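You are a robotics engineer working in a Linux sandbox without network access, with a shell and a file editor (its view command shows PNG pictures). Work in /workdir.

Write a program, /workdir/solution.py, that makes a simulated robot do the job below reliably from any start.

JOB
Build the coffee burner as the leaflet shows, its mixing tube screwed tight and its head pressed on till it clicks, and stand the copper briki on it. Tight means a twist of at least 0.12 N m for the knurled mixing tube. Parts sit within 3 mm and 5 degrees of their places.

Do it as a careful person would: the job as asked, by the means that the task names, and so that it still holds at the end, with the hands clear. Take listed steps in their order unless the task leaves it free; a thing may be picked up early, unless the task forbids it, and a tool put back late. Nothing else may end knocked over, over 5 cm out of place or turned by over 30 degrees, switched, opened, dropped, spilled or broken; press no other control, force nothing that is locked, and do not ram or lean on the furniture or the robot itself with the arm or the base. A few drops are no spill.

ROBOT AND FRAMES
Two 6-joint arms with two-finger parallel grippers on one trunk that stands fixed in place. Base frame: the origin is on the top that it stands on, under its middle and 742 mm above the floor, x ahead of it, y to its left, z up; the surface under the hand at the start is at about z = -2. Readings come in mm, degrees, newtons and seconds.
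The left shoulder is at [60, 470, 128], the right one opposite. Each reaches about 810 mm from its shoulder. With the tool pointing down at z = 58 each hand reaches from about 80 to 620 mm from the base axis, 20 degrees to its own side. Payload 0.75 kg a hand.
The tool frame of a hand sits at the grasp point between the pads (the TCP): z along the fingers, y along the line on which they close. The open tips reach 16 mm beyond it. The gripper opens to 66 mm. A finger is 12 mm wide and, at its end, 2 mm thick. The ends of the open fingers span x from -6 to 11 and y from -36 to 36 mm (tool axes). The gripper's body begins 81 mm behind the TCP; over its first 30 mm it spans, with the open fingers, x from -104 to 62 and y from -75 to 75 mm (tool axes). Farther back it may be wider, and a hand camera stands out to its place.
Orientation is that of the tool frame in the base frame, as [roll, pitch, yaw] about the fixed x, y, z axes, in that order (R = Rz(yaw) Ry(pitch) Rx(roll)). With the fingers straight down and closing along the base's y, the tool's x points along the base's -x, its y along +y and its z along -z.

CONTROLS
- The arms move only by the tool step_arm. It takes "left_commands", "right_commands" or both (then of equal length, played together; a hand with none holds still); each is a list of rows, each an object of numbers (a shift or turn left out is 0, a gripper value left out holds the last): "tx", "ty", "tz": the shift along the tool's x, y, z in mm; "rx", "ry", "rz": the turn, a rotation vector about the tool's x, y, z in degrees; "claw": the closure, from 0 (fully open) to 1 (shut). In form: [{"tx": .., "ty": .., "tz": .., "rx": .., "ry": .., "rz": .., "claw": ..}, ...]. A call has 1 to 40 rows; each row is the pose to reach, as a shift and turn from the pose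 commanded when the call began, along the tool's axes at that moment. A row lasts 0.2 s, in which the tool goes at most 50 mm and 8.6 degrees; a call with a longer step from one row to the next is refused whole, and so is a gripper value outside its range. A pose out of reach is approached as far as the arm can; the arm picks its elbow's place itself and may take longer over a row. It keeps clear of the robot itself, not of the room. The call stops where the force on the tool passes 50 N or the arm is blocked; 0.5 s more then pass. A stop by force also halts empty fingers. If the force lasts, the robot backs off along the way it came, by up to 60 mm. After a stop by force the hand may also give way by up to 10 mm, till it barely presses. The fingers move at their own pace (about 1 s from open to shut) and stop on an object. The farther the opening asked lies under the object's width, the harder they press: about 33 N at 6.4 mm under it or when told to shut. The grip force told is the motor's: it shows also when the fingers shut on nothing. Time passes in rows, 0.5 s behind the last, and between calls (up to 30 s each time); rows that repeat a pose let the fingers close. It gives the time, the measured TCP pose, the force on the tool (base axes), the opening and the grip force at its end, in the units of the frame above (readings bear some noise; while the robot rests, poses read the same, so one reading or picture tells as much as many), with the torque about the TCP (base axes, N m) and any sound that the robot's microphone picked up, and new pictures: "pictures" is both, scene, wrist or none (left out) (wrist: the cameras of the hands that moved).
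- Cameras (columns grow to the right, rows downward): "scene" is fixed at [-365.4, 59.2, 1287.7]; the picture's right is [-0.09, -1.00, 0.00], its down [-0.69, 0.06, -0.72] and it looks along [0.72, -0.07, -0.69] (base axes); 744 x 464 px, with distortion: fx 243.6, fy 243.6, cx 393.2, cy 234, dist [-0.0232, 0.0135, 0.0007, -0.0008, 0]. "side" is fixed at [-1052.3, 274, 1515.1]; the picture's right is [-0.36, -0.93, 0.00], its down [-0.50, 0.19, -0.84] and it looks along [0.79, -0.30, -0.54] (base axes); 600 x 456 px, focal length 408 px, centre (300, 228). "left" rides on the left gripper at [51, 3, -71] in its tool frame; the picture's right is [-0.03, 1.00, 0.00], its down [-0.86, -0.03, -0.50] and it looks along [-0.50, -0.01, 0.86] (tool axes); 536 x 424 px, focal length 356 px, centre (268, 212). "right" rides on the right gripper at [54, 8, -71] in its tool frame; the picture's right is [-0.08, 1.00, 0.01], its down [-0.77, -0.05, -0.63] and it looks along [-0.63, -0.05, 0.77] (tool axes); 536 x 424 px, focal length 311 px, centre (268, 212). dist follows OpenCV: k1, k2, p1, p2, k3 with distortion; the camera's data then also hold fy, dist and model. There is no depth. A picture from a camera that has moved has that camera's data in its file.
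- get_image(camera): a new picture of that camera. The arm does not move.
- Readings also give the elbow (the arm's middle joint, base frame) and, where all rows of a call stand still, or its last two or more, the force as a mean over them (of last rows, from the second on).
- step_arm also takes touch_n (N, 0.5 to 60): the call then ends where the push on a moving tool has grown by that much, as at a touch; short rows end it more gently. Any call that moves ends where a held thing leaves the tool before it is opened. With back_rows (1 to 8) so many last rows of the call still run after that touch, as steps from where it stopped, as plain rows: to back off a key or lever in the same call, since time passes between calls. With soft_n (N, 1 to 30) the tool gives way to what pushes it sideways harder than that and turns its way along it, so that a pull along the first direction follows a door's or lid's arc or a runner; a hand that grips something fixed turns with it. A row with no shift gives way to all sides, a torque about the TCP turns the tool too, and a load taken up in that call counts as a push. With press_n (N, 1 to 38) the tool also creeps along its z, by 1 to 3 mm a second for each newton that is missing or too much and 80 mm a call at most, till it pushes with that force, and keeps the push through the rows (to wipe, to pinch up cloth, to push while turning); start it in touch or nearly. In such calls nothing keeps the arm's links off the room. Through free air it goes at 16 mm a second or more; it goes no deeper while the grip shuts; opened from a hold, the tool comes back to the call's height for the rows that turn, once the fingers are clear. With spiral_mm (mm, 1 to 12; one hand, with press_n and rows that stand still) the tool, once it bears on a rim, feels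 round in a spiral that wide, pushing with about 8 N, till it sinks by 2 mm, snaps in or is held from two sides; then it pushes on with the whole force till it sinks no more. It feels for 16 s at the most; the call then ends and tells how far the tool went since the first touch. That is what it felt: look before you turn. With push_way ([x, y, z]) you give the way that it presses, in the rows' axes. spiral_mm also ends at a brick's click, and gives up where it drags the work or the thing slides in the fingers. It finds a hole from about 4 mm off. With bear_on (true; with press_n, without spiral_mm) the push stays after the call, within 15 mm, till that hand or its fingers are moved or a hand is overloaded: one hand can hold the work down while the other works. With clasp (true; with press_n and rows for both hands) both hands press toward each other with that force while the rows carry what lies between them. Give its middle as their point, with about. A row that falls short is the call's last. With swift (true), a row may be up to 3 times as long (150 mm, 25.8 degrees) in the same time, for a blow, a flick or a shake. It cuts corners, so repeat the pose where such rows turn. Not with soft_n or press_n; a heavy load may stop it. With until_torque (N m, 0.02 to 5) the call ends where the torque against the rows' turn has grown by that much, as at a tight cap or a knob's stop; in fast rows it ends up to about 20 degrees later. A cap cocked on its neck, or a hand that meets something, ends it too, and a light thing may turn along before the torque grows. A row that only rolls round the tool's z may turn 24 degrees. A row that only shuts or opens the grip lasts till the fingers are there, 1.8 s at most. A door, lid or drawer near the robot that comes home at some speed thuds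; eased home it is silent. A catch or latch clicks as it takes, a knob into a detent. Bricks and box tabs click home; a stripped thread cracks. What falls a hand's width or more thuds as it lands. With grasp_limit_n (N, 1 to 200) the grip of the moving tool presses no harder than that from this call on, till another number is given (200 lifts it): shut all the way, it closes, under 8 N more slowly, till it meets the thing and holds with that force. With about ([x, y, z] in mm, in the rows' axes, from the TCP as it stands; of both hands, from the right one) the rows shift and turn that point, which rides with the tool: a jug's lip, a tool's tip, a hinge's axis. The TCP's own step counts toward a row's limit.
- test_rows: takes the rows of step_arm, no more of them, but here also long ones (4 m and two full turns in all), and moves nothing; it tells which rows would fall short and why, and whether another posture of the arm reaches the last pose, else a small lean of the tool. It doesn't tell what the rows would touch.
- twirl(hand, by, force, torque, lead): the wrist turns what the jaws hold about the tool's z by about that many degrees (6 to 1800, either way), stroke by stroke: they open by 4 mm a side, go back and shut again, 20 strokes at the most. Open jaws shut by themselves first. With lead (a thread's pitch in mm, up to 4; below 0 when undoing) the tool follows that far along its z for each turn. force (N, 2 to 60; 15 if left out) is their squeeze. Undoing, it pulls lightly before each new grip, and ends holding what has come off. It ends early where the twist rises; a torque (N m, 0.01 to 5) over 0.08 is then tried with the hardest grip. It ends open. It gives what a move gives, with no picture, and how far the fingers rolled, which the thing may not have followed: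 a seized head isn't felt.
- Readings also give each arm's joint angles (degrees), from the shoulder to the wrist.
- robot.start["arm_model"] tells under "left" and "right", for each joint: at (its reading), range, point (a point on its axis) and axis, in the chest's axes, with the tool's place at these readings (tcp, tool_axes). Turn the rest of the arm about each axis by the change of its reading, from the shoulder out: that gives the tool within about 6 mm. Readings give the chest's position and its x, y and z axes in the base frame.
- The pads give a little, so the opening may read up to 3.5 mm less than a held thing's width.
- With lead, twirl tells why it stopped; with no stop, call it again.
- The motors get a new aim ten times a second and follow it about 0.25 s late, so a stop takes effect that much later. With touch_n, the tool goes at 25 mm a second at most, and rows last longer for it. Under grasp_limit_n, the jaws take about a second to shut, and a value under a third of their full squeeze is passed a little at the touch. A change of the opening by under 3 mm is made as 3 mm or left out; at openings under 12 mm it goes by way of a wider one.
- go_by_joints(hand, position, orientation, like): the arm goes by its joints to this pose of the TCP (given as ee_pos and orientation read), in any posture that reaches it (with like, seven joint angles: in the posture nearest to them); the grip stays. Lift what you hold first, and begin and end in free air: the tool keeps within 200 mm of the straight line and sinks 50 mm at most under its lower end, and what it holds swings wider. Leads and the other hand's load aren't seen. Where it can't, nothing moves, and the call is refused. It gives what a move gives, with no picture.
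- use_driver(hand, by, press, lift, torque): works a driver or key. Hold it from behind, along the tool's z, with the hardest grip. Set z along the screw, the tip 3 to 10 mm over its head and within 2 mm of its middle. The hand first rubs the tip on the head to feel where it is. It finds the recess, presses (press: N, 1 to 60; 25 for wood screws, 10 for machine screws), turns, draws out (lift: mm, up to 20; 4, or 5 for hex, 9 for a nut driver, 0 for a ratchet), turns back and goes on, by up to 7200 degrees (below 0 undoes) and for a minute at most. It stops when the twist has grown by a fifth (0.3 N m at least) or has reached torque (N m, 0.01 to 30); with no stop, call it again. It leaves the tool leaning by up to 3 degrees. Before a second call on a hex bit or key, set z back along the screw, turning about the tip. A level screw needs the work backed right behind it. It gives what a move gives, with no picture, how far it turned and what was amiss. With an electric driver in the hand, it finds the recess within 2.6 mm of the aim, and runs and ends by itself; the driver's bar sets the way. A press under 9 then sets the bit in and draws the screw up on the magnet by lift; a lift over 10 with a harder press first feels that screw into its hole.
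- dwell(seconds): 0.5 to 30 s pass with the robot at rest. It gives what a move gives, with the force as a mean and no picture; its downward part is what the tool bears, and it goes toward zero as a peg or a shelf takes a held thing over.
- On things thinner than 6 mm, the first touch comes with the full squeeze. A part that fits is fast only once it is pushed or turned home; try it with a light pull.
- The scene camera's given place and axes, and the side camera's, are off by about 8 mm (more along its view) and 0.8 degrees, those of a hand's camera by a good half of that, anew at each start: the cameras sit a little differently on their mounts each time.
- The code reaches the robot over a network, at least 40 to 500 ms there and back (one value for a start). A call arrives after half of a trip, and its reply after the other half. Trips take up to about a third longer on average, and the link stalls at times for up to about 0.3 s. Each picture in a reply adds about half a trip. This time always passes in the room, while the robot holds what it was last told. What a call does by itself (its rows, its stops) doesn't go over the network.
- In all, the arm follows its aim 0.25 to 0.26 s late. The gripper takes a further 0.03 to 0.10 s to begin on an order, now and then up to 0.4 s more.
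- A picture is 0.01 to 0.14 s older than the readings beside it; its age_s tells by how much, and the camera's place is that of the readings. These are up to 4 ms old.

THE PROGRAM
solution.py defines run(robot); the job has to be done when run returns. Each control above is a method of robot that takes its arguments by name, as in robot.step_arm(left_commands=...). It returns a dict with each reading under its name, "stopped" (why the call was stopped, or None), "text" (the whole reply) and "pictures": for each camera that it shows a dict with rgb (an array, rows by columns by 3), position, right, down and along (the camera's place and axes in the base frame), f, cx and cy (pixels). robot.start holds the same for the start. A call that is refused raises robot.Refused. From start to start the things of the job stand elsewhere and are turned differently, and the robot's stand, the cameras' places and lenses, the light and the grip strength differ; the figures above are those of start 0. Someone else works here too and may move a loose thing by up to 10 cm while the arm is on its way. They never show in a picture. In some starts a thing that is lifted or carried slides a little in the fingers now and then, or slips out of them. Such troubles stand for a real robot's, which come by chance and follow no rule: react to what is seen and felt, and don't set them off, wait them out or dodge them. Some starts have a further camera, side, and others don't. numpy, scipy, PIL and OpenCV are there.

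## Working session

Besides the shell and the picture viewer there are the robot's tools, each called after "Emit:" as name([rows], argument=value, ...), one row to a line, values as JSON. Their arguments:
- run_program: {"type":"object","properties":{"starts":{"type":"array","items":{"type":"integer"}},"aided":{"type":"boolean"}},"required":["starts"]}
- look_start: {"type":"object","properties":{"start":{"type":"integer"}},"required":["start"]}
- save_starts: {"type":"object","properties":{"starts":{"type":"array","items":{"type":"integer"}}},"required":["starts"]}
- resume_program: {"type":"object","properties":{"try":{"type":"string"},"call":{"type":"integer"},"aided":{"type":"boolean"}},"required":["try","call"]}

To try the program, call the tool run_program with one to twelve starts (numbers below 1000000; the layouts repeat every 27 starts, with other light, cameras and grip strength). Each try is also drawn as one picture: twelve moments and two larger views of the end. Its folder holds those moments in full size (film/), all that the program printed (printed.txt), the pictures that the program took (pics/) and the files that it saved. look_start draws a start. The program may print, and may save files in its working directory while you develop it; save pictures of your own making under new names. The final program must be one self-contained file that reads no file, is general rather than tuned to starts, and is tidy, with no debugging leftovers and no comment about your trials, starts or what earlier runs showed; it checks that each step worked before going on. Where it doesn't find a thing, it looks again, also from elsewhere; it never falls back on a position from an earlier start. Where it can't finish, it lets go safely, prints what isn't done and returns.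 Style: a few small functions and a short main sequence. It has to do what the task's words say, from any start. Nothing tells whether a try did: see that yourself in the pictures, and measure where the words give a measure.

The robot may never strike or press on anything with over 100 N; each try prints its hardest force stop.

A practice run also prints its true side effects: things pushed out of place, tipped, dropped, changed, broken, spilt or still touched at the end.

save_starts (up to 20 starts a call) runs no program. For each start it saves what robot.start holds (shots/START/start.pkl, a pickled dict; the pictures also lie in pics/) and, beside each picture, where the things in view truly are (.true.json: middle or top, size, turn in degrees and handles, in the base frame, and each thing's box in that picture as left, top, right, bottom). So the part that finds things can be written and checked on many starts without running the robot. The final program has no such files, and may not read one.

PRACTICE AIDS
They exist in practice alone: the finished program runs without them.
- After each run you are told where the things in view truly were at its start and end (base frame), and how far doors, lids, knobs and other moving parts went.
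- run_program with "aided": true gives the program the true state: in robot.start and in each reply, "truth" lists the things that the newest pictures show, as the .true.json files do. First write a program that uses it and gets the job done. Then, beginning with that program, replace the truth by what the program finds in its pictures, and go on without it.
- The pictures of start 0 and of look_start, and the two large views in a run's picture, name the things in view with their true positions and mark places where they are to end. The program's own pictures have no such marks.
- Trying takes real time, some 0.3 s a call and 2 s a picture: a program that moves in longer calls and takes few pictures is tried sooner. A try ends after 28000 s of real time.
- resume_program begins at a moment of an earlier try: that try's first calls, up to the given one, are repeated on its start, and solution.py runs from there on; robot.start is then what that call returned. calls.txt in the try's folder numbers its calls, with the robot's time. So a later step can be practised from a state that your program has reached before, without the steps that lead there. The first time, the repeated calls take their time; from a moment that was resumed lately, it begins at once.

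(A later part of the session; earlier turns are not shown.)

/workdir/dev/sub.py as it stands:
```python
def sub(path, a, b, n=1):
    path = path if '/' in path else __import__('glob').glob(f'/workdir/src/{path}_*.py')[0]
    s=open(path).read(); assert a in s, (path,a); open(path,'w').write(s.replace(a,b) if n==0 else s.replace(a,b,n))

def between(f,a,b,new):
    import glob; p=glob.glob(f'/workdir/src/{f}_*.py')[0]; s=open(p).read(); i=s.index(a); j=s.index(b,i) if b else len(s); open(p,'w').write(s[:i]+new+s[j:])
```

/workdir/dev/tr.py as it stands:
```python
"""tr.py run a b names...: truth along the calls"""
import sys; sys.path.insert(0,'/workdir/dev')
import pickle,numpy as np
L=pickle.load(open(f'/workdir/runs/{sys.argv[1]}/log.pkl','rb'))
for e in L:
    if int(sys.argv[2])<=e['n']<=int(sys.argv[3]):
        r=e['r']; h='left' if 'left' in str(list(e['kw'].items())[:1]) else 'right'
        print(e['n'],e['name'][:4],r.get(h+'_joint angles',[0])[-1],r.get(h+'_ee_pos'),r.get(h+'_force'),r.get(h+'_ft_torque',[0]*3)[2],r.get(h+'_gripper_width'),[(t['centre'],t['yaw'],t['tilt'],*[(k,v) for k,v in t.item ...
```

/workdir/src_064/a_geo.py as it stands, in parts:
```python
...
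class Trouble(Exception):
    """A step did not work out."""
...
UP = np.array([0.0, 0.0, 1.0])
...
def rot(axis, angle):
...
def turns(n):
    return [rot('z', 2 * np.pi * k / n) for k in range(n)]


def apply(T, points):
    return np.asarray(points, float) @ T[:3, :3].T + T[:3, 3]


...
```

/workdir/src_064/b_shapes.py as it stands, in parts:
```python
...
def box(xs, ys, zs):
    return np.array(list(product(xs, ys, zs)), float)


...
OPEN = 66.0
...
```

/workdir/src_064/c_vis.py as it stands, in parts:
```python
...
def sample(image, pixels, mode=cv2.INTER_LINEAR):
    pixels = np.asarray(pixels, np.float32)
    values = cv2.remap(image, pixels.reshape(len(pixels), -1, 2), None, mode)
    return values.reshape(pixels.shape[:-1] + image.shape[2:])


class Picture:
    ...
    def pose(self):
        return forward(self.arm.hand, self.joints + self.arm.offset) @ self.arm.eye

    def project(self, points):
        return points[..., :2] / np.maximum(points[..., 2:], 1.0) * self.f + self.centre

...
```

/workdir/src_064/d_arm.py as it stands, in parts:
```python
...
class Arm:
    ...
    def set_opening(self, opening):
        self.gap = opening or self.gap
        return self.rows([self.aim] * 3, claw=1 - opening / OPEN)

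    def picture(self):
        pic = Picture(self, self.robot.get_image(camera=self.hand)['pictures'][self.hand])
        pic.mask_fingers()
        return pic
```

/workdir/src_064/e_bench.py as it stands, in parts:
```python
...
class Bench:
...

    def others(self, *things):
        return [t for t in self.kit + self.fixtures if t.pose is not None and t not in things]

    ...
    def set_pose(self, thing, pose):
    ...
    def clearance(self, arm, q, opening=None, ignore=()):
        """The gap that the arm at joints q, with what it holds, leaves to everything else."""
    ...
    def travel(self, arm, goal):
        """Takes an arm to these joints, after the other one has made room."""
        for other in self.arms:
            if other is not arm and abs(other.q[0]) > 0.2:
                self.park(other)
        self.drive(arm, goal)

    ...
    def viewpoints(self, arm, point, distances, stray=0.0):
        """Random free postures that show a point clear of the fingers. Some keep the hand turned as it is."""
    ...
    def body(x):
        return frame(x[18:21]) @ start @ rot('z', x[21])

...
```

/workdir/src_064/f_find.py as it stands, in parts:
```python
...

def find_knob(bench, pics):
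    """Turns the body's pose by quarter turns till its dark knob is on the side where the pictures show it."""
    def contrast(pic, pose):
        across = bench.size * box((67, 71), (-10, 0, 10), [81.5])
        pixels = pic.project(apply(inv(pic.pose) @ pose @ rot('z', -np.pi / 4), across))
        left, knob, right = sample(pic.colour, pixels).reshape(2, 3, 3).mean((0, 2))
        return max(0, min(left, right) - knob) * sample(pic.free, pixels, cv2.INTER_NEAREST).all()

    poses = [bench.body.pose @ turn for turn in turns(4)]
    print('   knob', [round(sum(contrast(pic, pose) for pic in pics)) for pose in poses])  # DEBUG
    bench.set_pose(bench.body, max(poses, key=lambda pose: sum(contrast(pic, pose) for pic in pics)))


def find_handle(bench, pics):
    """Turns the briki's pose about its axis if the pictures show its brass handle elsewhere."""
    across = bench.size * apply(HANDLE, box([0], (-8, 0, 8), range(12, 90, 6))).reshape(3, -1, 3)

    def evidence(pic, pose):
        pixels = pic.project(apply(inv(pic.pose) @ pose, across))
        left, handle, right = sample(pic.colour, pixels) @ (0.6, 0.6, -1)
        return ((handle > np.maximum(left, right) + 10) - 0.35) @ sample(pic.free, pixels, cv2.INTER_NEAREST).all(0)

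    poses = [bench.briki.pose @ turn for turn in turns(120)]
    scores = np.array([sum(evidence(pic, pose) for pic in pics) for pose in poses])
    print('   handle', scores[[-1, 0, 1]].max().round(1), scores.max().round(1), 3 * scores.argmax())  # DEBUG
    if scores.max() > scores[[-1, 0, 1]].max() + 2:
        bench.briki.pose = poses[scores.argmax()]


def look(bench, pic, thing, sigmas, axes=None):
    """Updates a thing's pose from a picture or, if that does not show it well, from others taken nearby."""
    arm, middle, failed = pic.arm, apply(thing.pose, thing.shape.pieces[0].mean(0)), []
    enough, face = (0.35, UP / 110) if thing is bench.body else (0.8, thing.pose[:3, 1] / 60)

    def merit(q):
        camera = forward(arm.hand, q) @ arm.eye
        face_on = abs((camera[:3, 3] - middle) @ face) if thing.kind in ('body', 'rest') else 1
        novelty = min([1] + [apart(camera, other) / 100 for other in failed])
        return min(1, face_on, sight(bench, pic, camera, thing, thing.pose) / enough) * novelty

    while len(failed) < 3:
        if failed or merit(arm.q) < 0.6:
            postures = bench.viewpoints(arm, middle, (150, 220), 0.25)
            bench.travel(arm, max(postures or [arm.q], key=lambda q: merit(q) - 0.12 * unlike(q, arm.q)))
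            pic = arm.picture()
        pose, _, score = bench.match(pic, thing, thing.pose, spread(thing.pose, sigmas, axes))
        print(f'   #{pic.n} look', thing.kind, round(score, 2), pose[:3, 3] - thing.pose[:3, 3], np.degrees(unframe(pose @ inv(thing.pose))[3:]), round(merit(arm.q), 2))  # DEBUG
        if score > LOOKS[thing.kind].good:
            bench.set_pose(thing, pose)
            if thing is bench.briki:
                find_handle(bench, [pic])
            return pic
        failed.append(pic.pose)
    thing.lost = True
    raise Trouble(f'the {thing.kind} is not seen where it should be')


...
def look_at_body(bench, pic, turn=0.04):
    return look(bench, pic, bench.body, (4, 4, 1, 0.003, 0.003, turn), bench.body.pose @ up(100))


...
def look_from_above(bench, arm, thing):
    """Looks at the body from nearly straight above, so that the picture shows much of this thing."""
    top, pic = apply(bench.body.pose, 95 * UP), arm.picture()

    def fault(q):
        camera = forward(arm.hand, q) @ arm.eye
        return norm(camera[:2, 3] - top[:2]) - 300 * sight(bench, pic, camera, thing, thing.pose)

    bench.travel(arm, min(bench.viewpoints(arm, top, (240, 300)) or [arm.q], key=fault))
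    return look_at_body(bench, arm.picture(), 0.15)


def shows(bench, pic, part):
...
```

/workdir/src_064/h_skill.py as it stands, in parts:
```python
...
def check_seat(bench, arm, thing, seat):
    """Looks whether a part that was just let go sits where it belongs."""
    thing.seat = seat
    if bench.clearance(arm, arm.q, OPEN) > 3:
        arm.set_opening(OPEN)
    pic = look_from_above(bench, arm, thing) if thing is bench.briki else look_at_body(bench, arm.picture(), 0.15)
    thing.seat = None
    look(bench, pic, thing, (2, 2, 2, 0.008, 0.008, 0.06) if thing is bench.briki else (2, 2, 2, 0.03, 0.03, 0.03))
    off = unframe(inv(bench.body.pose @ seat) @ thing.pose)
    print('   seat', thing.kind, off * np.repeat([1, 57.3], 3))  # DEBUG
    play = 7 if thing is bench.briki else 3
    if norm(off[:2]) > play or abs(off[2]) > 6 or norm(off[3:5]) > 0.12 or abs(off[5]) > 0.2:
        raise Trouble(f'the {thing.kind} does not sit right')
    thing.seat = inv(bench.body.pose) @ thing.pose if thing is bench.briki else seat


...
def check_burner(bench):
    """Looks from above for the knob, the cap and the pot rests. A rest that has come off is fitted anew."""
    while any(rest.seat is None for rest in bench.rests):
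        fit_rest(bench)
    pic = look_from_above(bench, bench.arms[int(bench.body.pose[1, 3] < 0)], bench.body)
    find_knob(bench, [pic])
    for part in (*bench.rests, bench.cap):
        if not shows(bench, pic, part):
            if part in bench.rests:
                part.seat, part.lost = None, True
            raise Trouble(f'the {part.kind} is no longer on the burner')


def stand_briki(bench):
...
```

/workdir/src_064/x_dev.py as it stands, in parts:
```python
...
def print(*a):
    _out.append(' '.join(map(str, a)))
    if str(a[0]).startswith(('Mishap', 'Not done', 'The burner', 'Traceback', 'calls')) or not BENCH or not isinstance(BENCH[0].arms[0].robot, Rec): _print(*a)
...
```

```bash
cd /workdir; python - <<'E'
import sys; sys.path.insert(0,'dev')
from sub import *
between('f','def find_knob','def find_handle','''def knob_contrast(bench, pic, pose):
    """How much darker than its surroundings the knob's place looks, with the body at this pose."""
    across = bench.size * box((67, 71), (-10, 0, 10), [81.5])
    pixels = pic.project(apply(inv(pic.pose) @ pose @ rot('z', -np.pi / 4), across))
    left, knob, right = sample(pic.colour, pixels).reshape(2, 3, 3).mean((0, 2))
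    return max(0, min(left, right) - knob) * sample(pic.free, pixels, cv2.INTER_NEAREST).all()


def find_knob(bench, pics):
    """Turns the body's pose by quarter turns to suit its knob. Takes further pictures till they leave no doubt."""
    arm = bench.nearer_arm()
    for _ in range(10):
        poses = [bench.body.pose @ turn for turn in turns(4)]
        scores = np.sum([[knob_contrast(bench, pic, pose) for pose in poses] for pic in pics], 0) + (25, 0, 0, 0)
        print('   knob', scores.round().astype(int).tolist())  # DEBUG
        if scores.max() > 2 * np.sort(scores)[-2] + 55:
            return bench.set_pose(bench.body, poses[scores.argmax()])
        bench.travel(arm, [*bench.viewpoints(arm, apply(bench.body.pose, 85 * UP), (200, 280)), arm.q][0])
        pics = [*pics, look_at_body(bench, arm.picture(), 0.15)]
    raise Trouble('the knob is not seen')


''')
sub('e',"    def others(self, *things):","""    def nearer_arm(self):
        return self.arms[int(self.body.pose[1, 3] < 0)]

    def others(self, *things):""")
sub('f',"""key=fault))
    return look_at_body""","""key=fault))
    if arm.gap < OPEN:
        arm.set_opening(OPEN)
    return look_at_body""")
sub('h',"""    pic = look_from_above(bench, bench.arms[int(bench.body.pose[1, 3] < 0)], bench.body)
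    find_knob(bench, [pic])
""","""    pic = look_from_above(bench, bench.nearer_arm(), bench.body)
""")
sub('h',"""is no longer on the burner')
""","""is no longer on the burner')
    find_knob(bench, [pic])
""")
sub('h',"Looks from above for the knob, the cap and the pot rests.","Looks from above for the pot rests, the cap and the knob.")
E
grep -n "def look_from_above" -A14 src/f_find.py; cat src/y_exp.py; cat build.sh
```

```text
285:def look_from_above(bench, arm, thing):
286-    """Looks at the body from nearly straight above, so that the picture shows much of this thing."""
287-    top, pic = apply(bench.body.pose, 95 * UP), arm.picture()
288-
289-    def fault(q):
290-        camera = forward(arm.hand, q) @ arm.eye
291-        return norm(camera[:2, 3] - top[:2]) - 300 * sight(bench, pic, camera, thing, thing.pose)
292-
293-    bench.travel(arm, min(bench.viewpoints(arm, top, (240, 300)) or [arm.q], key=fault))
294-    if arm.gap < OPEN:
295-        arm.set_opening(OPEN)
296-    return look_at_body(bench, arm.picture(), 0.15)
297-
298-
299-def shows(bench, pic, part):
RESUME = None
MAX_MISHAPS = 16
INJECT = {}
#!/bin/bash
# build.sh dev | final
cd /workdir/src
if [ "$1" = final ]; then cat [a-w]_*.py | grep -v '# DEBUG' | head -n -2 > ../solution.py
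else cat [a-w]_*.py | sed 's/^def run(robot)/def job(robot)/' | cat - x_dev.py y_exp.py > ../solution.py; fi
cd ..; python -c "import solution"
```

```bash
cd /workdir; python - <<'E'
import sys; sys.path.insert(0,'dev')
from sub import *
sub('f',"""    if arm.gap < OPEN:
        arm.set_opening(OPEN)
    return look_at_body""","""    return look_at_body""")
sub('f',"def look_from_above",'''def clear_picture(bench, arm):
    """A picture with the fingers out of the way, where they have room to open."""
    if bench.clearance(arm, arm.q, OPEN) > 3:
        arm.set_opening(OPEN)
    return arm.picture()


def look_from_above''')
sub('f',"top, pic = apply(bench.body.pose, 95 * UP), arm.picture()","top, pic = apply(bench.body.pose, 95 * UP), clear_picture(bench, arm)")
sub('h',"""    if bench.clearance(arm, arm.q, OPEN) > 3:
        arm.set_opening(OPEN)
    pic = look_from_above(bench, arm, thing) if thing is bench.briki else look_at_body(bench, arm.picture(), 0.15)
""","""    if thing is bench.briki:
        pic = look_from_above(bench, arm, thing)
    else:
        pic = look_at_body(bench, clear_picture(bench, arm), 0.15)
""")
E
./build.sh; cp -r src src_065
```

```text
(no output)
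```

Emit:
run_program(starts=[343,345,346,352,353,354,355,356], aided=true)

```text
start 343: the program ran to its end; ended at 1284 s after 606 calls; force stops 0; side effects: none; picture: runs/065_start343/film.png
truly, at the start (base frame, mm): burner body middle [207.0, 38.0, 47.0], turned 109.0 degrees; flame cap middle [35.0, 98.0, -3.0], turned 148.0 degrees; pot rest middle [2.0, -93.0, 30.0], turned -96.0 degrees; pot rest middle [38.0, -97.0, 30.0], turned -96.0 degrees; pot rest middle [74.0, -101.0, 30.0], turned -96.0 degrees; pot rest middle [110.0, -105.0, 30.0], turned -96.0 degrees; copper briki middle [145.0, -317.0, 35.0], turned 9.0 degrees; knurled mixing tube middle [230.0, -129.0, 2.0], turned 100.0 degrees; burner head middle [154.0, 271.0, -1.0], turned 43.0 degrees; leaflet middle [395.0, 93.0, 133.0], turned -82.0 degrees; pot rest rack middle [54.0, -114.0, 2.0], turned -96.0 degrees
truly, at the end (base frame, mm): burner body middle [205.0, 36.0, 47.0], turned 109.0 degrees; flame cap middle [205.0, 36.0, 131.0], turned 27.0 degrees; pot rest middle [194.0, 70.0, 117.0], turned 109.0 degrees; pot rest middle [172.0, 24.0, 117.0], turned -161.0 degrees; pot rest middle [216.0, 2.0, 117.0], turned -71.0 degrees; pot rest middle [239.0, 47.0, 117.0], turned 19.0 degrees; copper briki middle [191.0, 75.0, 195.0], turned 109.0 degrees; knurled mixing tube middle [205.0, 36.0, 103.0], turned -155.0 degrees; burner head middle [205.0, 36.0, 123.0], turned -104.0 degrees; cappuccino cup middle [371.0, 543.0, 27.0], turned -70.0 degrees
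The burner is built and the briki is on it.
calls 606 cpu 84

start 345: the program ran to its end; ended at 975 s after 602 calls; force stops 0; side effects: none; picture: runs/065_start345/film.png
truly, at the start (base frame, mm): burner body middle [159.0, 9.0, 51.0], turned -82.0 degrees; flame cap middle [260.0, 188.0, 2.0], turned -73.0 degrees; pot rest middle [226.0, -288.0, 34.0], turned -118.0 degrees; pot rest middle [257.0, -304.0, 34.0], turned -118.0 degrees; pot rest middle [288.0, -321.0, 34.0], turned -118.0 degrees; pot rest middle [319.0, -337.0, 34.0], turned -118.0 degrees; copper briki middle [96.0, -149.0, 39.0], turned -164.0 degrees; knurled mixing tube middle [9.0, 80.0, 7.0], turned 156.0 degrees; burner head middle [89.0, 259.0, 4.0], turned 117.0 degrees; pot rest rack middle [266.0, -325.0, 7.0], turned -118.0 degrees; cappuccino cup middle [550.0, 586.0, 31.0], turned -49.0 degrees; leaflet middle [497.0, 132.0, 134.0], turned -78.0 degrees; ouzo glass middle [609.0, -506.0, 49.0], turned -58.0 degrees
truly, at the end (base frame, mm): burner body middle [159.0, 10.0, 51.0], turned -83.0 degrees; flame cap middle [159.0, 11.0, 132.0], turned -97.0 degrees; pot rest middle [126.0, 7.0, 118.0], turned -173.0 degrees; pot rest middle [163.0, -23.0, 118.0], turned -83.0 degrees; pot rest middle [192.0, 15.0, 118.0], turned 7.0 degrees; pot rest middle [155.0, 44.0, 119.0], turned 97.0 degrees; copper briki middle [162.0, -28.0, 194.0], turned -84.0 degrees; knurled mixing tube middle [159.0, 10.0, 105.0], turned 66.0 degrees; burner head middle [159.0, 10.0, 124.0], turned -116.0 degrees; pot rest rack middle [263.0, -327.0, 7.0], turned -119.0 degrees; cappuccino cup middle [550.0, 586.0, 31.0], turned -49.0 degrees
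Mishap: the left arm fell short (out of reach)
Mishap: the left arm fell short (out of reach)
The burner is built and the briki is on it.
calls 602 cpu 72

start 346: the program ran to its end; ended at 1248 s after 751 calls; force stops 1, the hardest at 50 N; side effects: none; picture: runs/065_start346/film.png
truly, at the start (base frame, mm): burner body middle [163.0, 2.0, 57.0], turned -112.0 degrees; flame cap middle [262.0, 231.0, 5.0], turned -105.0 degrees; pot rest middle [155.0, -160.0, 39.0], turned -80.0 degrees; pot rest middle [192.0, -153.0, 39.0], turned -80.0 degrees; pot rest middle [230.0, -146.0, 39.0], turned -80.0 degrees; pot rest middle [268.0, -140.0, 39.0], turned -80.0 degrees; copper briki middle [315.0, -347.0, 44.0], turned -138.0 degrees; knurled mixing tube middle [178.0, 105.0, 10.0], turned 58.0 degrees; burner head middle [126.0, 223.0, 6.0], turned -170.0 degrees; leaflet middle [443.0, 69.0, 130.0], turned -100.0 degrees; pot rest rack middle [214.0, -165.0, 9.0], turned -80.0 degrees
truly, at the end (base frame, mm): burner body middle [162.0, 3.0, 57.0], turned -112.0 degrees; flame cap middle [162.0, 4.0, 147.0], turned -142.0 degrees; pot rest middle [176.0, 37.0, 131.0], turned 68.0 degrees; pot rest middle [129.0, 18.0, 131.0], turned 158.0 degrees; pot rest middle [148.0, -30.0, 131.0], turned -112.0 degrees; pot rest middle [196.0, -9.0, 131.0], turned -22.0 degrees; copper briki middle [147.0, -36.0, 214.0], turned -112.0 degrees; knurled mixing tube middle [162.0, 3.0, 117.0], turned 20.0 degrees; burner head middle [162.0, 3.0, 138.0], turned -60.0 degrees; pot rest rack middle [212.0, -170.0, 9.0], turned -80.0 degrees
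Mishap: the head is not seen where it should be
Mishap: the left arm fell short (stopped in row 3 (left hand): the force on the tool passed its limit at 50 N (the readings are from after the stop); the commanded pose is now the measured one)
Mishap: the rest slipped out of the fingers
The burner is built and the briki is on it.
calls 751 cpu 94

start 352: the program ran to its end; ended at 1620 s after 850 calls; force stops 0; side effects: none; picture: runs/065_start352/film.png
truly, at the start (base frame, mm): burner body middle [143.0, -5.0, 50.0], turned 97.0 degrees; flame cap middle [316.0, 202.0, 2.0], turned -67.0 degrees; pot rest middle [79.0, -108.0, 33.0], turned -107.0 degrees; pot rest middle [112.0, -118.0, 33.0], turned -107.0 degrees; pot rest middle [145.0, -127.0, 33.0], turned -107.0 degrees; pot rest middle [178.0, -137.0, 33.0], turned -107.0 degrees; copper briki middle [198.0, -298.0, 38.0], turned -31.0 degrees; knurled mixing tube middle [228.0, 125.0, 7.0], turned 69.0 degrees; burner head middle [2.0, 144.0, 3.0], turned 170.0 degrees; cappuccino cup middle [473.0, 552.0, 29.0], turned -58.0 degrees; wine jug middle [468.0, 861.0, 51.0], turned -35.0 degrees; leaflet middle [470.0, -77.0, 124.0], turned -77.0 degrees; pot rest rack middle [125.0, -136.0, 6.0], turned -107.0 degrees
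truly, at the end (base frame, mm): burner body middle [144.0, -6.0, 50.0], turned 96.0 degrees; flame cap middle [143.0, -6.0, 130.0], turned -76.0 degrees; pot rest middle [140.0, 28.0, 116.0], turned 96.0 degrees; pot rest middle [177.0, -3.0, 116.0], turned 6.0 degrees; pot rest middle [78.0, -45.0, -2.0], turned 150.0 degrees; pot rest middle [110.0, -9.0, 116.0], turned -174.0 degrees; copper briki middle [198.0, -298.0, 38.0], turned -31.0 degrees; burner head middle [144.0, -6.0, 122.0], turned -155.0 degrees; leaflet middle [470.0, -77.0, 124.0], turned -77.0 degrees; pot rest rack middle [125.0, -144.0, 6.0], turned -106.0 degrees; cappuccino cup middle [473.0, 552.0, 29.0], turned -58.0 degrees; ouzo glass middle [609.0, -427.0, 52.0], turned -19.0 degrees
Mishap: the rest is not seen where it should be
Mishap: the rest is out of reach
Mishap: no grasp suited the rest as it was
Mishap: the right arm fell short (out of reach)
Mishap: the right arm fell short (out of reach)
Mishap: the right arm fell short (out of reach)
Mishap: the right arm fell short (out of reach)
Mishap: the right arm fell short (out of reach)
Mishap: the right arm fell short (out of reach)
Mishap: the right arm fell short (out of reach)
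Mishap: the right arm fell short (out of reach)
Mishap: the right arm fell short (out of reach)
Mishap: the right arm fell short (out of reach)
Mishap: the right arm fell short (out of reach)
Mishap: the rest is out of reach
Mishap: the rest is out of reach
Mishap: the rest is out of reach
Traceback line 1845, in run
    job(R)
    ~~~^^^
  File "solution.py", line 1699, in job
    while steps and persist(bench, steps[0][1]):
                    ~~~~~~~^^^^^^^^^^^^^^^^^^^^
  File "solution.py", line 1677, in persist
    mishap(bench, attempt)  # DEBUG
    ~~~~~~^^^^^^^^^^^^^^^^
  File "solution.py", line 1788, in mishap
    if R.mishaps > MAX_MISHAPS: raise RuntimeError('too many mishaps')
                                ^^^^^^^^^^^^^^^^^^^^^^^^^^^^^^^^^^^^^^
RuntimeError: too many mishaps

calls 850 cpu 133

start 353: the program ran to its end; ended at 1178 s after 621 calls; force stops 0; side effects: none; picture: runs/065_start353/film.png
truly, at the start (base frame, mm): burner body middle [158.0, 45.0, 52.0], turned -148.0 degrees; flame cap middle [303.0, 230.0, -1.0], turned -137.0 degrees; pot rest middle [120.0, -109.0, 34.0], turned -84.0 degrees; pot rest middle [158.0, -105.0, 34.0], turned -84.0 degrees; pot rest middle [197.0, -101.0, 34.0], turned -84.0 degrees; pot rest middle [235.0, -97.0, 34.0], turned -84.0 degrees; copper briki middle [333.0, -223.0, 39.0], turned -53.0 degrees; knurled mixing tube middle [311.0, 136.0, 4.0], turned 157.0 degrees; burner head middle [170.0, 237.0, 0.0], turned 54.0 degrees; leaflet middle [481.0, 150.0, 128.0], turned -93.0 degrees; pot rest rack middle [179.0, -118.0, 4.0], turned -84.0 degrees
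truly, at the end (base frame, mm): burner body middle [158.0, 46.0, 52.0], turned -149.0 degrees; flame cap middle [158.0, 46.0, 142.0], turned -166.0 degrees; pot rest middle [189.0, 65.0, 126.0], turned 31.0 degrees; pot rest middle [177.0, 15.0, 126.0], turned -59.0 degrees; pot rest middle [126.0, 29.0, 126.0], turned -149.0 degrees; pot rest middle [139.0, 78.0, 126.0], turned 121.0 degrees; copper briki middle [122.0, 24.0, 209.0], turned -148.0 degrees; knurled mixing tube middle [158.0, 46.0, 112.0], turned 175.0 degrees; burner head middle [158.0, 46.0, 133.0], turned 131.0 degrees; cappuccino cup middle [438.0, 653.0, 27.0], turned -118.0 degrees
The burner is built and the briki is on it.
calls 621 cpu 75

start 354: the program ran to its end; ended at 1160 s after 671 calls; force stops 0; side effects: none; picture: runs/065_start354/film.png
truly, at the start (base frame, mm): burner body middle [181.0, -9.0, 50.0], turned 176.0 degrees; flame cap middle [122.0, 243.0, -2.0], turned -31.0 degrees; pot rest middle [99.0, -127.0, 32.0], turned -107.0 degrees; pot rest middle [135.0, -137.0, 32.0], turned -107.0 degrees; pot rest middle [170.0, -148.0, 32.0], turned -107.0 degrees; pot rest middle [206.0, -158.0, 32.0], turned -107.0 degrees; copper briki middle [137.0, -309.0, 37.0], turned 6.0 degrees; knurled mixing tube middle [222.0, 143.0, 3.0], turned -74.0 degrees; burner head middle [255.0, 348.0, 0.0], turned 148.0 degrees; leaflet middle [462.0, -177.0, 120.0], turned -101.0 degrees; pot rest rack middle [148.0, -157.0, 3.0], turned -107.0 degrees; ouzo glass middle [354.0, -575.0, 47.0], turned -68.0 degrees
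truly, at the end (base frame, mm): burner body middle [180.0, -9.0, 50.0], turned 177.0 degrees; flame cap middle [181.0, -9.0, 136.0], turned -154.0 degrees; pot rest middle [216.0, -10.0, 121.0], turned -3.0 degrees; pot rest middle [179.0, -45.0, 121.0], turned -93.0 degrees; pot rest middle [145.0, -7.0, 121.0], turned 177.0 degrees; pot rest middle [183.0, 26.0, 121.0], turned 87.0 degrees; copper briki middle [139.0, -7.0, 201.0], turned 176.0 degrees; knurled mixing tube middle [180.0, -9.0, 108.0], turned -53.0 degrees; burner head middle [180.0, -9.0, 128.0], turned -140.0 degrees; ouzo glass middle [354.0, -575.0, 47.0], turned -68.0 degrees
The burner is built and the briki is on it.
calls 671 cpu 91

start 355: the program ran to its end; ended at 1323 s after 676 calls; force stops 0; side effects: none; picture: runs/065_start355/film.png
truly, at the start (base frame, mm): burner body middle [225.0, 34.0, 53.0], turned -61.0 degrees; flame cap middle [190.0, 222.0, 2.0], turned -83.0 degrees; pot rest middle [36.0, -132.0, 36.0], turned -115.0 degrees; pot rest middle [70.0, -148.0, 36.0], turned -115.0 degrees; pot rest middle [103.0, -163.0, 36.0], turned -115.0 degrees; pot rest middle [137.0, -179.0, 36.0], turned -115.0 degrees; copper briki middle [218.0, -337.0, 40.0], turned 40.0 degrees; knurled mixing tube middle [112.0, 174.0, 7.0], turned 125.0 degrees; burner head middle [97.0, 327.0, 3.0], turned -79.0 degrees; leaflet middle [502.0, 7.0, 123.0], turned -83.0 degrees; pot rest rack middle [80.0, -169.0, 6.0], turned -115.0 degrees
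truly, at the end (base frame, mm): burner body middle [222.0, 36.0, 53.0], turned -61.0 degrees; flame cap middle [223.0, 36.0, 139.0], turned 7.0 degrees; pot rest middle [253.0, 53.0, 125.0], turned 29.0 degrees; pot rest middle [239.0, 5.0, 125.0], turned -61.0 degrees; pot rest middle [192.0, 19.0, 125.0], turned -151.0 degrees; pot rest middle [206.0, 67.0, 125.0], turned 119.0 degrees; copper briki middle [243.0, 1.0, 204.0], turned -61.0 degrees; knurled mixing tube middle [222.0, 36.0, 111.0], turned -15.0 degrees; burner head middle [222.0, 36.0, 131.0], turned 40.0 degrees; cappuccino cup middle [550.0, 558.0, 32.0], turned -115.0 degrees
The burner is built and the briki is on it.
calls 676 cpu 91

start 356: the program ran to its end; ended at 1236 s after 697 calls; force stops 0; side effects: none; picture: runs/065_start356/film.png
truly, at the start (base frame, mm): burner body middle [184.0, -15.0, 46.0], turned -154.0 degrees; flame cap middle [24.0, 93.0, -1.0], turned 76.0 degrees; pot rest middle [237.0, -303.0, 30.0], turned -164.0 degrees; pot rest middle [246.0, -336.0, 30.0], turned -164.0 degrees; pot rest middle [256.0, -368.0, 30.0], turned -164.0 degrees; pot rest middle [266.0, -401.0, 30.0], turned -164.0 degrees; copper briki middle [61.0, -247.0, 35.0], turned -4.0 degrees; knurled mixing tube middle [55.0, 177.0, 4.0], turned 19.0 degrees; burner head middle [258.0, 122.0, 1.0], turned 69.0 degrees; ouzo glass middle [376.0, -619.0, 46.0], turned -131.0 degrees; pot rest rack middle [238.0, -356.0, 3.0], turned -164.0 degrees; cappuccino cup middle [602.0, 369.0, 30.0], turned -125.0 degrees; wine jug middle [650.0, 676.0, 49.0], turned -50.0 degrees
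truly, at the end (base frame, mm): burner body middle [184.0, -19.0, 46.0], turned -155.0 degrees; flame cap middle [185.0, -19.0, 125.0], turned 69.0 degrees; pot rest middle [170.0, 11.0, 112.0], turned 115.0 degrees; pot rest middle [155.0, -32.0, 112.0], turned -155.0 degrees; pot rest middle [199.0, -48.0, 112.0], turned -65.0 degrees; pot rest middle [213.0, -4.0, 112.0], turned 25.0 degrees; copper briki middle [150.0, -34.0, 184.0], turned -155.0 degrees; knurled mixing tube middle [184.0, -19.0, 99.0], turned -61.0 degrees; burner head middle [184.0, -19.0, 117.0], turned 55.0 degrees; pot rest rack middle [236.0, -357.0, 3.0], turned -163.0 degrees; ouzo glass middle [376.0, -619.0, 46.0], turned -131.0 degrees
The burner is built and the briki is on it.
calls 697 cpu 73
```

```bash
cd /workdir; grep -h 'knob' runs/065_start34[356]/out.txt | tr '\n' ' '; echo; awk '/Mishap: the rest is not seen/{print NR; exit}' runs/065_start352/out.txt; n=$(awk '/Mishap: the rest is not seen/{print NR; exit}' runs/065_start352/out.txt); sed -n "$((n-42)),$((n+32))p" runs/065_start352/out.txt | grep -v 'tint\|truth' | cut -c1-200
```

```text
   knob [471, 38, 27, 0]    knob [94, 0, 0, 0]    knob [867, 28, 59, 168]    knob [98, 0, 0, 0]    knob [1293, 30, 26, 12]    knob [88, 0, 0, 0] 
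207
   #561 look body 0.86 [-0.09  0.65 -0.06] [0.05 0.   0.08] 0.96
   #564 over [ 0.2  -0.05 24.42] [-0.15  0.47  0.1 ]
   sunk 0
      #565 land 21.5 [ 0.14 -0.49]
      #566 land 21.7 [ 0.13 -0.22]
   sunk 1.5
      #568 land 21.5 [ 0.   -0.01]
   sunk 2.5
      #570 land 21.3 [-0.13 -1.53]
   sunk 2.0
      #572 land 21.3 [-0.02 -0.35]
   #574 raised 0.9 0.9
   #576 in hand rest 0.84 [-0.1  -0.36  0.31] [-0.21 -0.06 -0.21]
   #576 look body 0.87 [ 0.13 -0.22 -0.08] [ 0.03 -0.02 -0.06] 1
   #583 over [ 0.47 -0.31 24.27] [-0.57  0.16  0.1 ]
   sunk 0
      #584 land 22.0 [ 0.3  -0.64]
      #585 land 22.1 [ 0.34 -0.39]
   sunk 1.5
      #587 land 21.9 [0.41 0.08]
   sunk 2.5
      #589 land 21.9 [ 0.31 -0.06]
   sunk 2.0
      #591 land 21.6 [0.4  0.35]
   #593 raised 0.87 0.87
   #595 in hand rest 0.85 [-0.03 -0.17  0.07] [-0.15 -0.   -0.18]
   #595 look body 0.86 [ 0.17  0.14 -0.09] [ 0.01 -0.02  0.  ] 1
   #607 over [-0.31 -0.26 24.63] [-0.05  0.52 -0.05]
   sunk 0
      #608 land 22.1 [-0.22  0.9 ]
      #609 land 22.2 [-0.26  0.7 ]
   sunk 1.5
      #611 land 22.0 [-0.1  1.2]
   sunk 2.5
      #613 land 11.6 [-2.4 -1.4]
      #614 land 6.6 [-2.62 -2.33]
      #615 land 4.0 [-2.54 -2.17]
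      #616 land 4.0 [-2.54 -2.18]
   #621 look body 0.91 [-0.04 -0.84 -0.32] [ 0.   -0.11  0.15] 1
   #621 look rest 0.17 [-0.37  0.14 -0.19] [ 0.06 -0.36 -0.22] 0.78
   #623 look rest 0.09 [-3.73 -0.08 -0.73] [ 0.19 -2.4   0.77] 0.96
   #625 look rest 0.17 [-5.5  -0.11  3.06] [ 0.14 -4.53 -0.17] 0.95
Mishap: the rest is not seen where it should be
   !! #625 ['taken'] [66.0, 66.0]
   search rest 0.16 [154.17 -55.84  79.93] [-0. -0.  1.]
   search rest 0.04 [ 132.09 -142.29   -1.24] [-0.  0.  1.]
   search rest 0.16 [154.17 -55.84  79.93] [-0. -0.  1.]
   search rest 0.91 [ 52.74 -24.89  -3.82] [ 0. -1.  0.]
== #663 rest cost inf left lean 0 w 40.7 to [141.06 -53.33  79.93]
Mishap: the rest is out of reach
   !! #663 ['taken'] [66.0, 66.0]
   search rest 0.91 [ 52.85 -25.49  -3.82] [ 0. -1.  0.]
== #699 rest cost inf left lean 0 w 40.7 to [141.06 -53.33  79.93]
== #699 drag rest right [ 12.46 -76.    -2.57] [38.64 10.35  0.  ]
   #703 look rest 0.88 [ 1.14 -2.28 -1.15] [-0.08  0.02 -0.26] 0.97
   #713 down [-0.67 -0.41 -0.26  0.55  0.19  0.29]
      #714 land 3.4 
      #715 land 3.2 
Mishap: no grasp suited the rest as it was
   !! #717 ["right joints allow a turn about the tool's z of: [350.0, 0.0]"] [66.0, 0.0]
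Mishap: the right arm fell short (out of reach)
   !! #719 ['right hand out of reach, approached as far as the arm can: row 5 (row 5: joint 6 at its end (1 is at the shoulder); short by 7.0 mm and 1.0 degrees)', "right joints allow a turn about the
Mishap: the right arm fell short (out of reach)
   !! #721 ['right hand out of reach, approached as far as the arm can: row 3 (row 3: joint 6 at its end (1 is at the shoulder); short by 7.0 mm and 1.0 degrees)', "right joints allow a turn about the
Mishap: the right arm fell short (out of reach)
   !! #723 ['right hand out of reach, approached as far as the arm can: row 4 (row 4: joint 6 at its end (1 is at the shoulder); short by 7.0 mm and 1.0 degrees)', "right joints allow a turn about the
Mishap: the right arm fell short (out of reach)
   !! #725 ['right hand out of reach, approached as far as the arm can: row 4 (row 4: joint 6 at its end (1 is at the shoulder); short by 8.0 mm and 1.0 degrees)', "right joints allow a turn about the
Mishap: the right arm fell short (out of reach)
   !! #727 ['right hand out of reach, approached as far as the arm can: row 4 (row 4: joint 6 at its end (1 is at the shoulder); short by 7.0 mm and 1.0 degrees)', "right joints allow a turn about the
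```

```bash
cd /workdir; n=$(grep -n '#561 look body' runs/065_start352/out.txt | cut -d: -f1); sed -n "$((n-22)),$((n))p" runs/065_start352/out.txt | grep -v 'tint\|truth' | cut -c1-200; python dev/tr.py 065_start352 606 621 "pot rest" | cut -c1-260; python dev/ms.py 065_352:561,595,621,703
```

```text
      #519 land 2.6 [-0.27 -0.17]
   #526 look body 0.75 [-0.37 -1.16 -0.23] [-0.02  0.01 -0.08] 1
   #526 look rest 0.81 [ 0.1   0.37 -0.07] [-0.51 -0.17 -0.03] 0.97
   seat rest [ 0.13  0.36 -0.07 -0.52 -0.12 -0.03]
== #526 rest cost 2.2 right lean 0 w 40.7 to [140.26 -53.52  80.43]
   #529 look rest 0.97 [-0.67 -4.39 -0.3 ] [ 0.09 -0.03  0.63] 0.8
   #533 down [-0.2   0.78 -0.38 -0.32 -0.   -0.04]
   #534 grip 40.0 -0.7
   #537 in hand rest 0.77 [-4.22 -0.4   0.12] [-0.31  3.84  1.18]
   #537 look body 0.86 [0.8  0.65 0.14] [ 0.04 -0.02 -0.1 ] 1
   #549 over [-0.08 -0.39 24.81] [-0.26  0.18  0.02]
   sunk 0
      #550 land 20.2 [-0.05 -0.53]
      #551 land 19.9 [-0.   -0.46]
   sunk 1.5
      #553 land 19.8 [-0.06 -0.01]
   sunk 2.5
      #555 land 19.5 [-0.14 -0.4 ]
   sunk 2.0
      #557 land 19.8 [-0.12  0.68]
   #559 raised 0.88 0.88
   #561 in hand rest 0.81 [ 4.49 -0.1   1.77] [ 0.18 -5.08 -0.14]
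   #561 look body 0.86 [-0.09  0.65 -0.06] [0.05 0.   0.08] 0.96
606 step 74.3 [140.2, -33.9, 174.8] [-0.9, -3.6, -2.1] -0.03 40.0 [([140.0, 28.0, 116.0], 96.0, 0), ([177.0, -3.0, 116.0], 6.0, 0), ([141.0, -40.0, 138.0], -85.0, 3), ([110.0, -9.0, 116.0], -174.0, 0), ([124.0, -140.0, 6.0], -106.0, 0)]
607 step 74.3 [141.4, -33.6, 174.5] [0.1, -2.8, -2.3] 0.05 40.0 [([140.0, 28.0, 116.0], 96.0, 0), ([177.0, -3.0, 116.0], 6.0, 0), ([142.0, -39.0, 138.0], -85.0, 2), ([110.0, -9.0, 116.0], -174.0, 0), ([124.0, -140.0, 6.0], -106.0, 0)]
608 step 74.3 [141.4, -32.5, 172.2] [-0.5, -2.6, 3.8] -0.01 40.0 [([140.0, 28.0, 116.0], 96.0, 0), ([177.0, -3.0, 116.0], 6.0, 0), ([142.0, -39.0, 135.0], -85.0, 2), ([110.0, -9.0, 116.0], -174.0, 0), ([124.0, -140.0, 6.0], -106.0, 0)]
609 step 74.3 [141.4, -32.4, 172.2] [-1.9, -5.7, 6.1] 0.03 40.0 [([140.0, 28.0, 116.0], 96.0, 0), ([177.0, -3.0, 116.0], 6.0, 0), ([142.0, -39.0, 135.0], -85.0, 2), ([110.0, -9.0, 116.0], -174.0, 0), ([124.0, -140.0, 6.0], -106.0, 0)]
610 step 74.3 [141.7, -31.9, 172.1] [-0.4, 2.3, 11.7] 0.03 40.0 [([140.0, 28.0, 116.0], 96.0, 0), ([177.0, -3.0, 116.0], 6.0, 0), ([142.0, -38.0, 135.0], -85.0, 3), ([110.0, -9.0, 116.0], -174.0, 0), ([124.0, -140.0, 6.0], -106.0, 0)]
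611 step 74.3 [141.8, -31.4, 172.0] [-0.7, -6.8, 6.6] -0.01 40.0 [([140.0, 28.0, 116.0], 96.0, 0), ([177.0, -3.0, 116.0], 6.0, 0), ([142.0, -38.0, 135.0], -85.0, 3), ([110.0, -9.0, 116.0], -174.0, 0), ([124.0, -140.0, 6.0], -106.0, 0)]
612 step 74.2 [140.3, -32.2, 166.8] [-1.1, 0.7, 1.2] -0.08 40.0 [([140.0, 28.0, 116.0], 96.0, 0), ([177.0, -3.0, 116.0], 6.0, 0), ([141.0, -39.0, 130.0], -85.0, 4), ([110.0, -9.0, 116.0], -174.0, 0), ([124.0, -140.0, 6.0], -106.0, 0)]
613 step 74.2 [140.4, -31.6, 161.2] [-0.3, -3.4, -0.8] -0.05 40.0 [([140.0, 28.0, 116.0], 96.0, 0), ([177.0, -3.0, 116.0], 6.0, 0), ([141.0, -39.0, 125.0], -85.0, 5), ([110.0, -9.0, 116.0], -174.0, 0), ([124.0, -140.0, 6.0], -106.0, 0)]
614 step 74.2 [140.3, -32.0, 156.4] [-1.3, -2.7, 1.1] 0.0 40.0 [([140.0, 28.0, 116.0], 96.0, 0), ([177.0, -3.0, 116.0], 6.0, 0), ([140.0, -40.0, 120.0], -85.0, 5), ([110.0, -9.0, 116.0], -174.0, 0), ([124.0, -140.0, 6.0], -106.0, 0)]
615 step 74.2 [140.4, -31.4, 153.7] [0.4, -0.7, 2.7] 0.01 40.0 [([140.0, 28.0, 116.0], 96.0, 0), ([177.0, -3.0, 116.0], 6.0, 0), ([140.0, -39.0, 117.0], -85.0, 6), ([110.0, -9.0, 116.0], -174.0, 0), ([124.0, -140.0, 6.0], -106.0, 0)]
616 step 74.2 [140.4, -31.4, 153.6] [0.1, -3.5, 4.8] -0.01 40.0 [([140.0, 28.0, 116.0], 96.0, 0), ([177.0, -3.0, 116.0], 6.0, 0), ([141.0, -39.0, 117.0], -85.0, 6), ([110.0, -9.0, 116.0], -174.0, 0), ([124.0, -140.0, 6.0], -106.0, 0)]
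617 step 74.2 [140.3, -32.2, 154.4] [-1.7, -3.8, -2.5] 0.01 40.0 [([140.0, 28.0, 116.0], 96.0, 0), ([177.0, -3.0, 116.0], 6.0, 0), ([140.0, -40.0, 118.0], -85.0, 6), ([110.0, -9.0, 116.0], -174.0, 0), ([124.0, -140.0, 6.0], -106.0, 0)]
618 step 74.2 [140.3, -31.8, 154.4] [-0.8, -2.7, -1.2] 0.0 51.0 [([140.0, 28.0, 116.0], 96.0, 0), ([177.0, -3.0, 116.0], 6.0, 0), ([37.0, -64.0, 22.0], 112.0, 116), ([110.0, -9.0, 116.0], -174.0, 0), ([125.0, -144.0, 6.0], -106.0, 0)]
619 step 74.4 [139.8, -32.6, 191.6] [-0.7, -0.6, -2.6] 0.1 51.0 [([140.0, 28.0, 116.0], 96.0, 0), ([177.0, -3.0, 116.0], 6.0, 0), ([49.0, -61.0, -2.0], 138.0, 90), ([110.0, -9.0, 116.0], -174.0, 0), ([125.0, -144.0, 6.0], -106.0, 0)]
620 step 74.4 [139.5, -32.8, 192.7] [-0.7, -2.2, -3.6] -0.01 66.0 [([140.0, 28.0, 116.0], 96.0, 0), ([177.0, -3.0, 116.0], 6.0, 0), ([49.0, -61.0, -2.0], 138.0, 90), ([110.0, -9.0, 116.0], -174.0, 0), ([125.0, -144.0, 6.0], -106.0, 0)]
621 get_ 0 None None 0 None [([140.0, 28.0, 116.0], 96.0, 0), ([177.0, -3.0, 116.0], 6.0, 0), ([49.0, -61.0, -2.0], 138.0, 90), ([110.0, -9.0, 116.0], -174.0, 0), ([125.0, -144.0, 6.0], -106.0, 0)]
```

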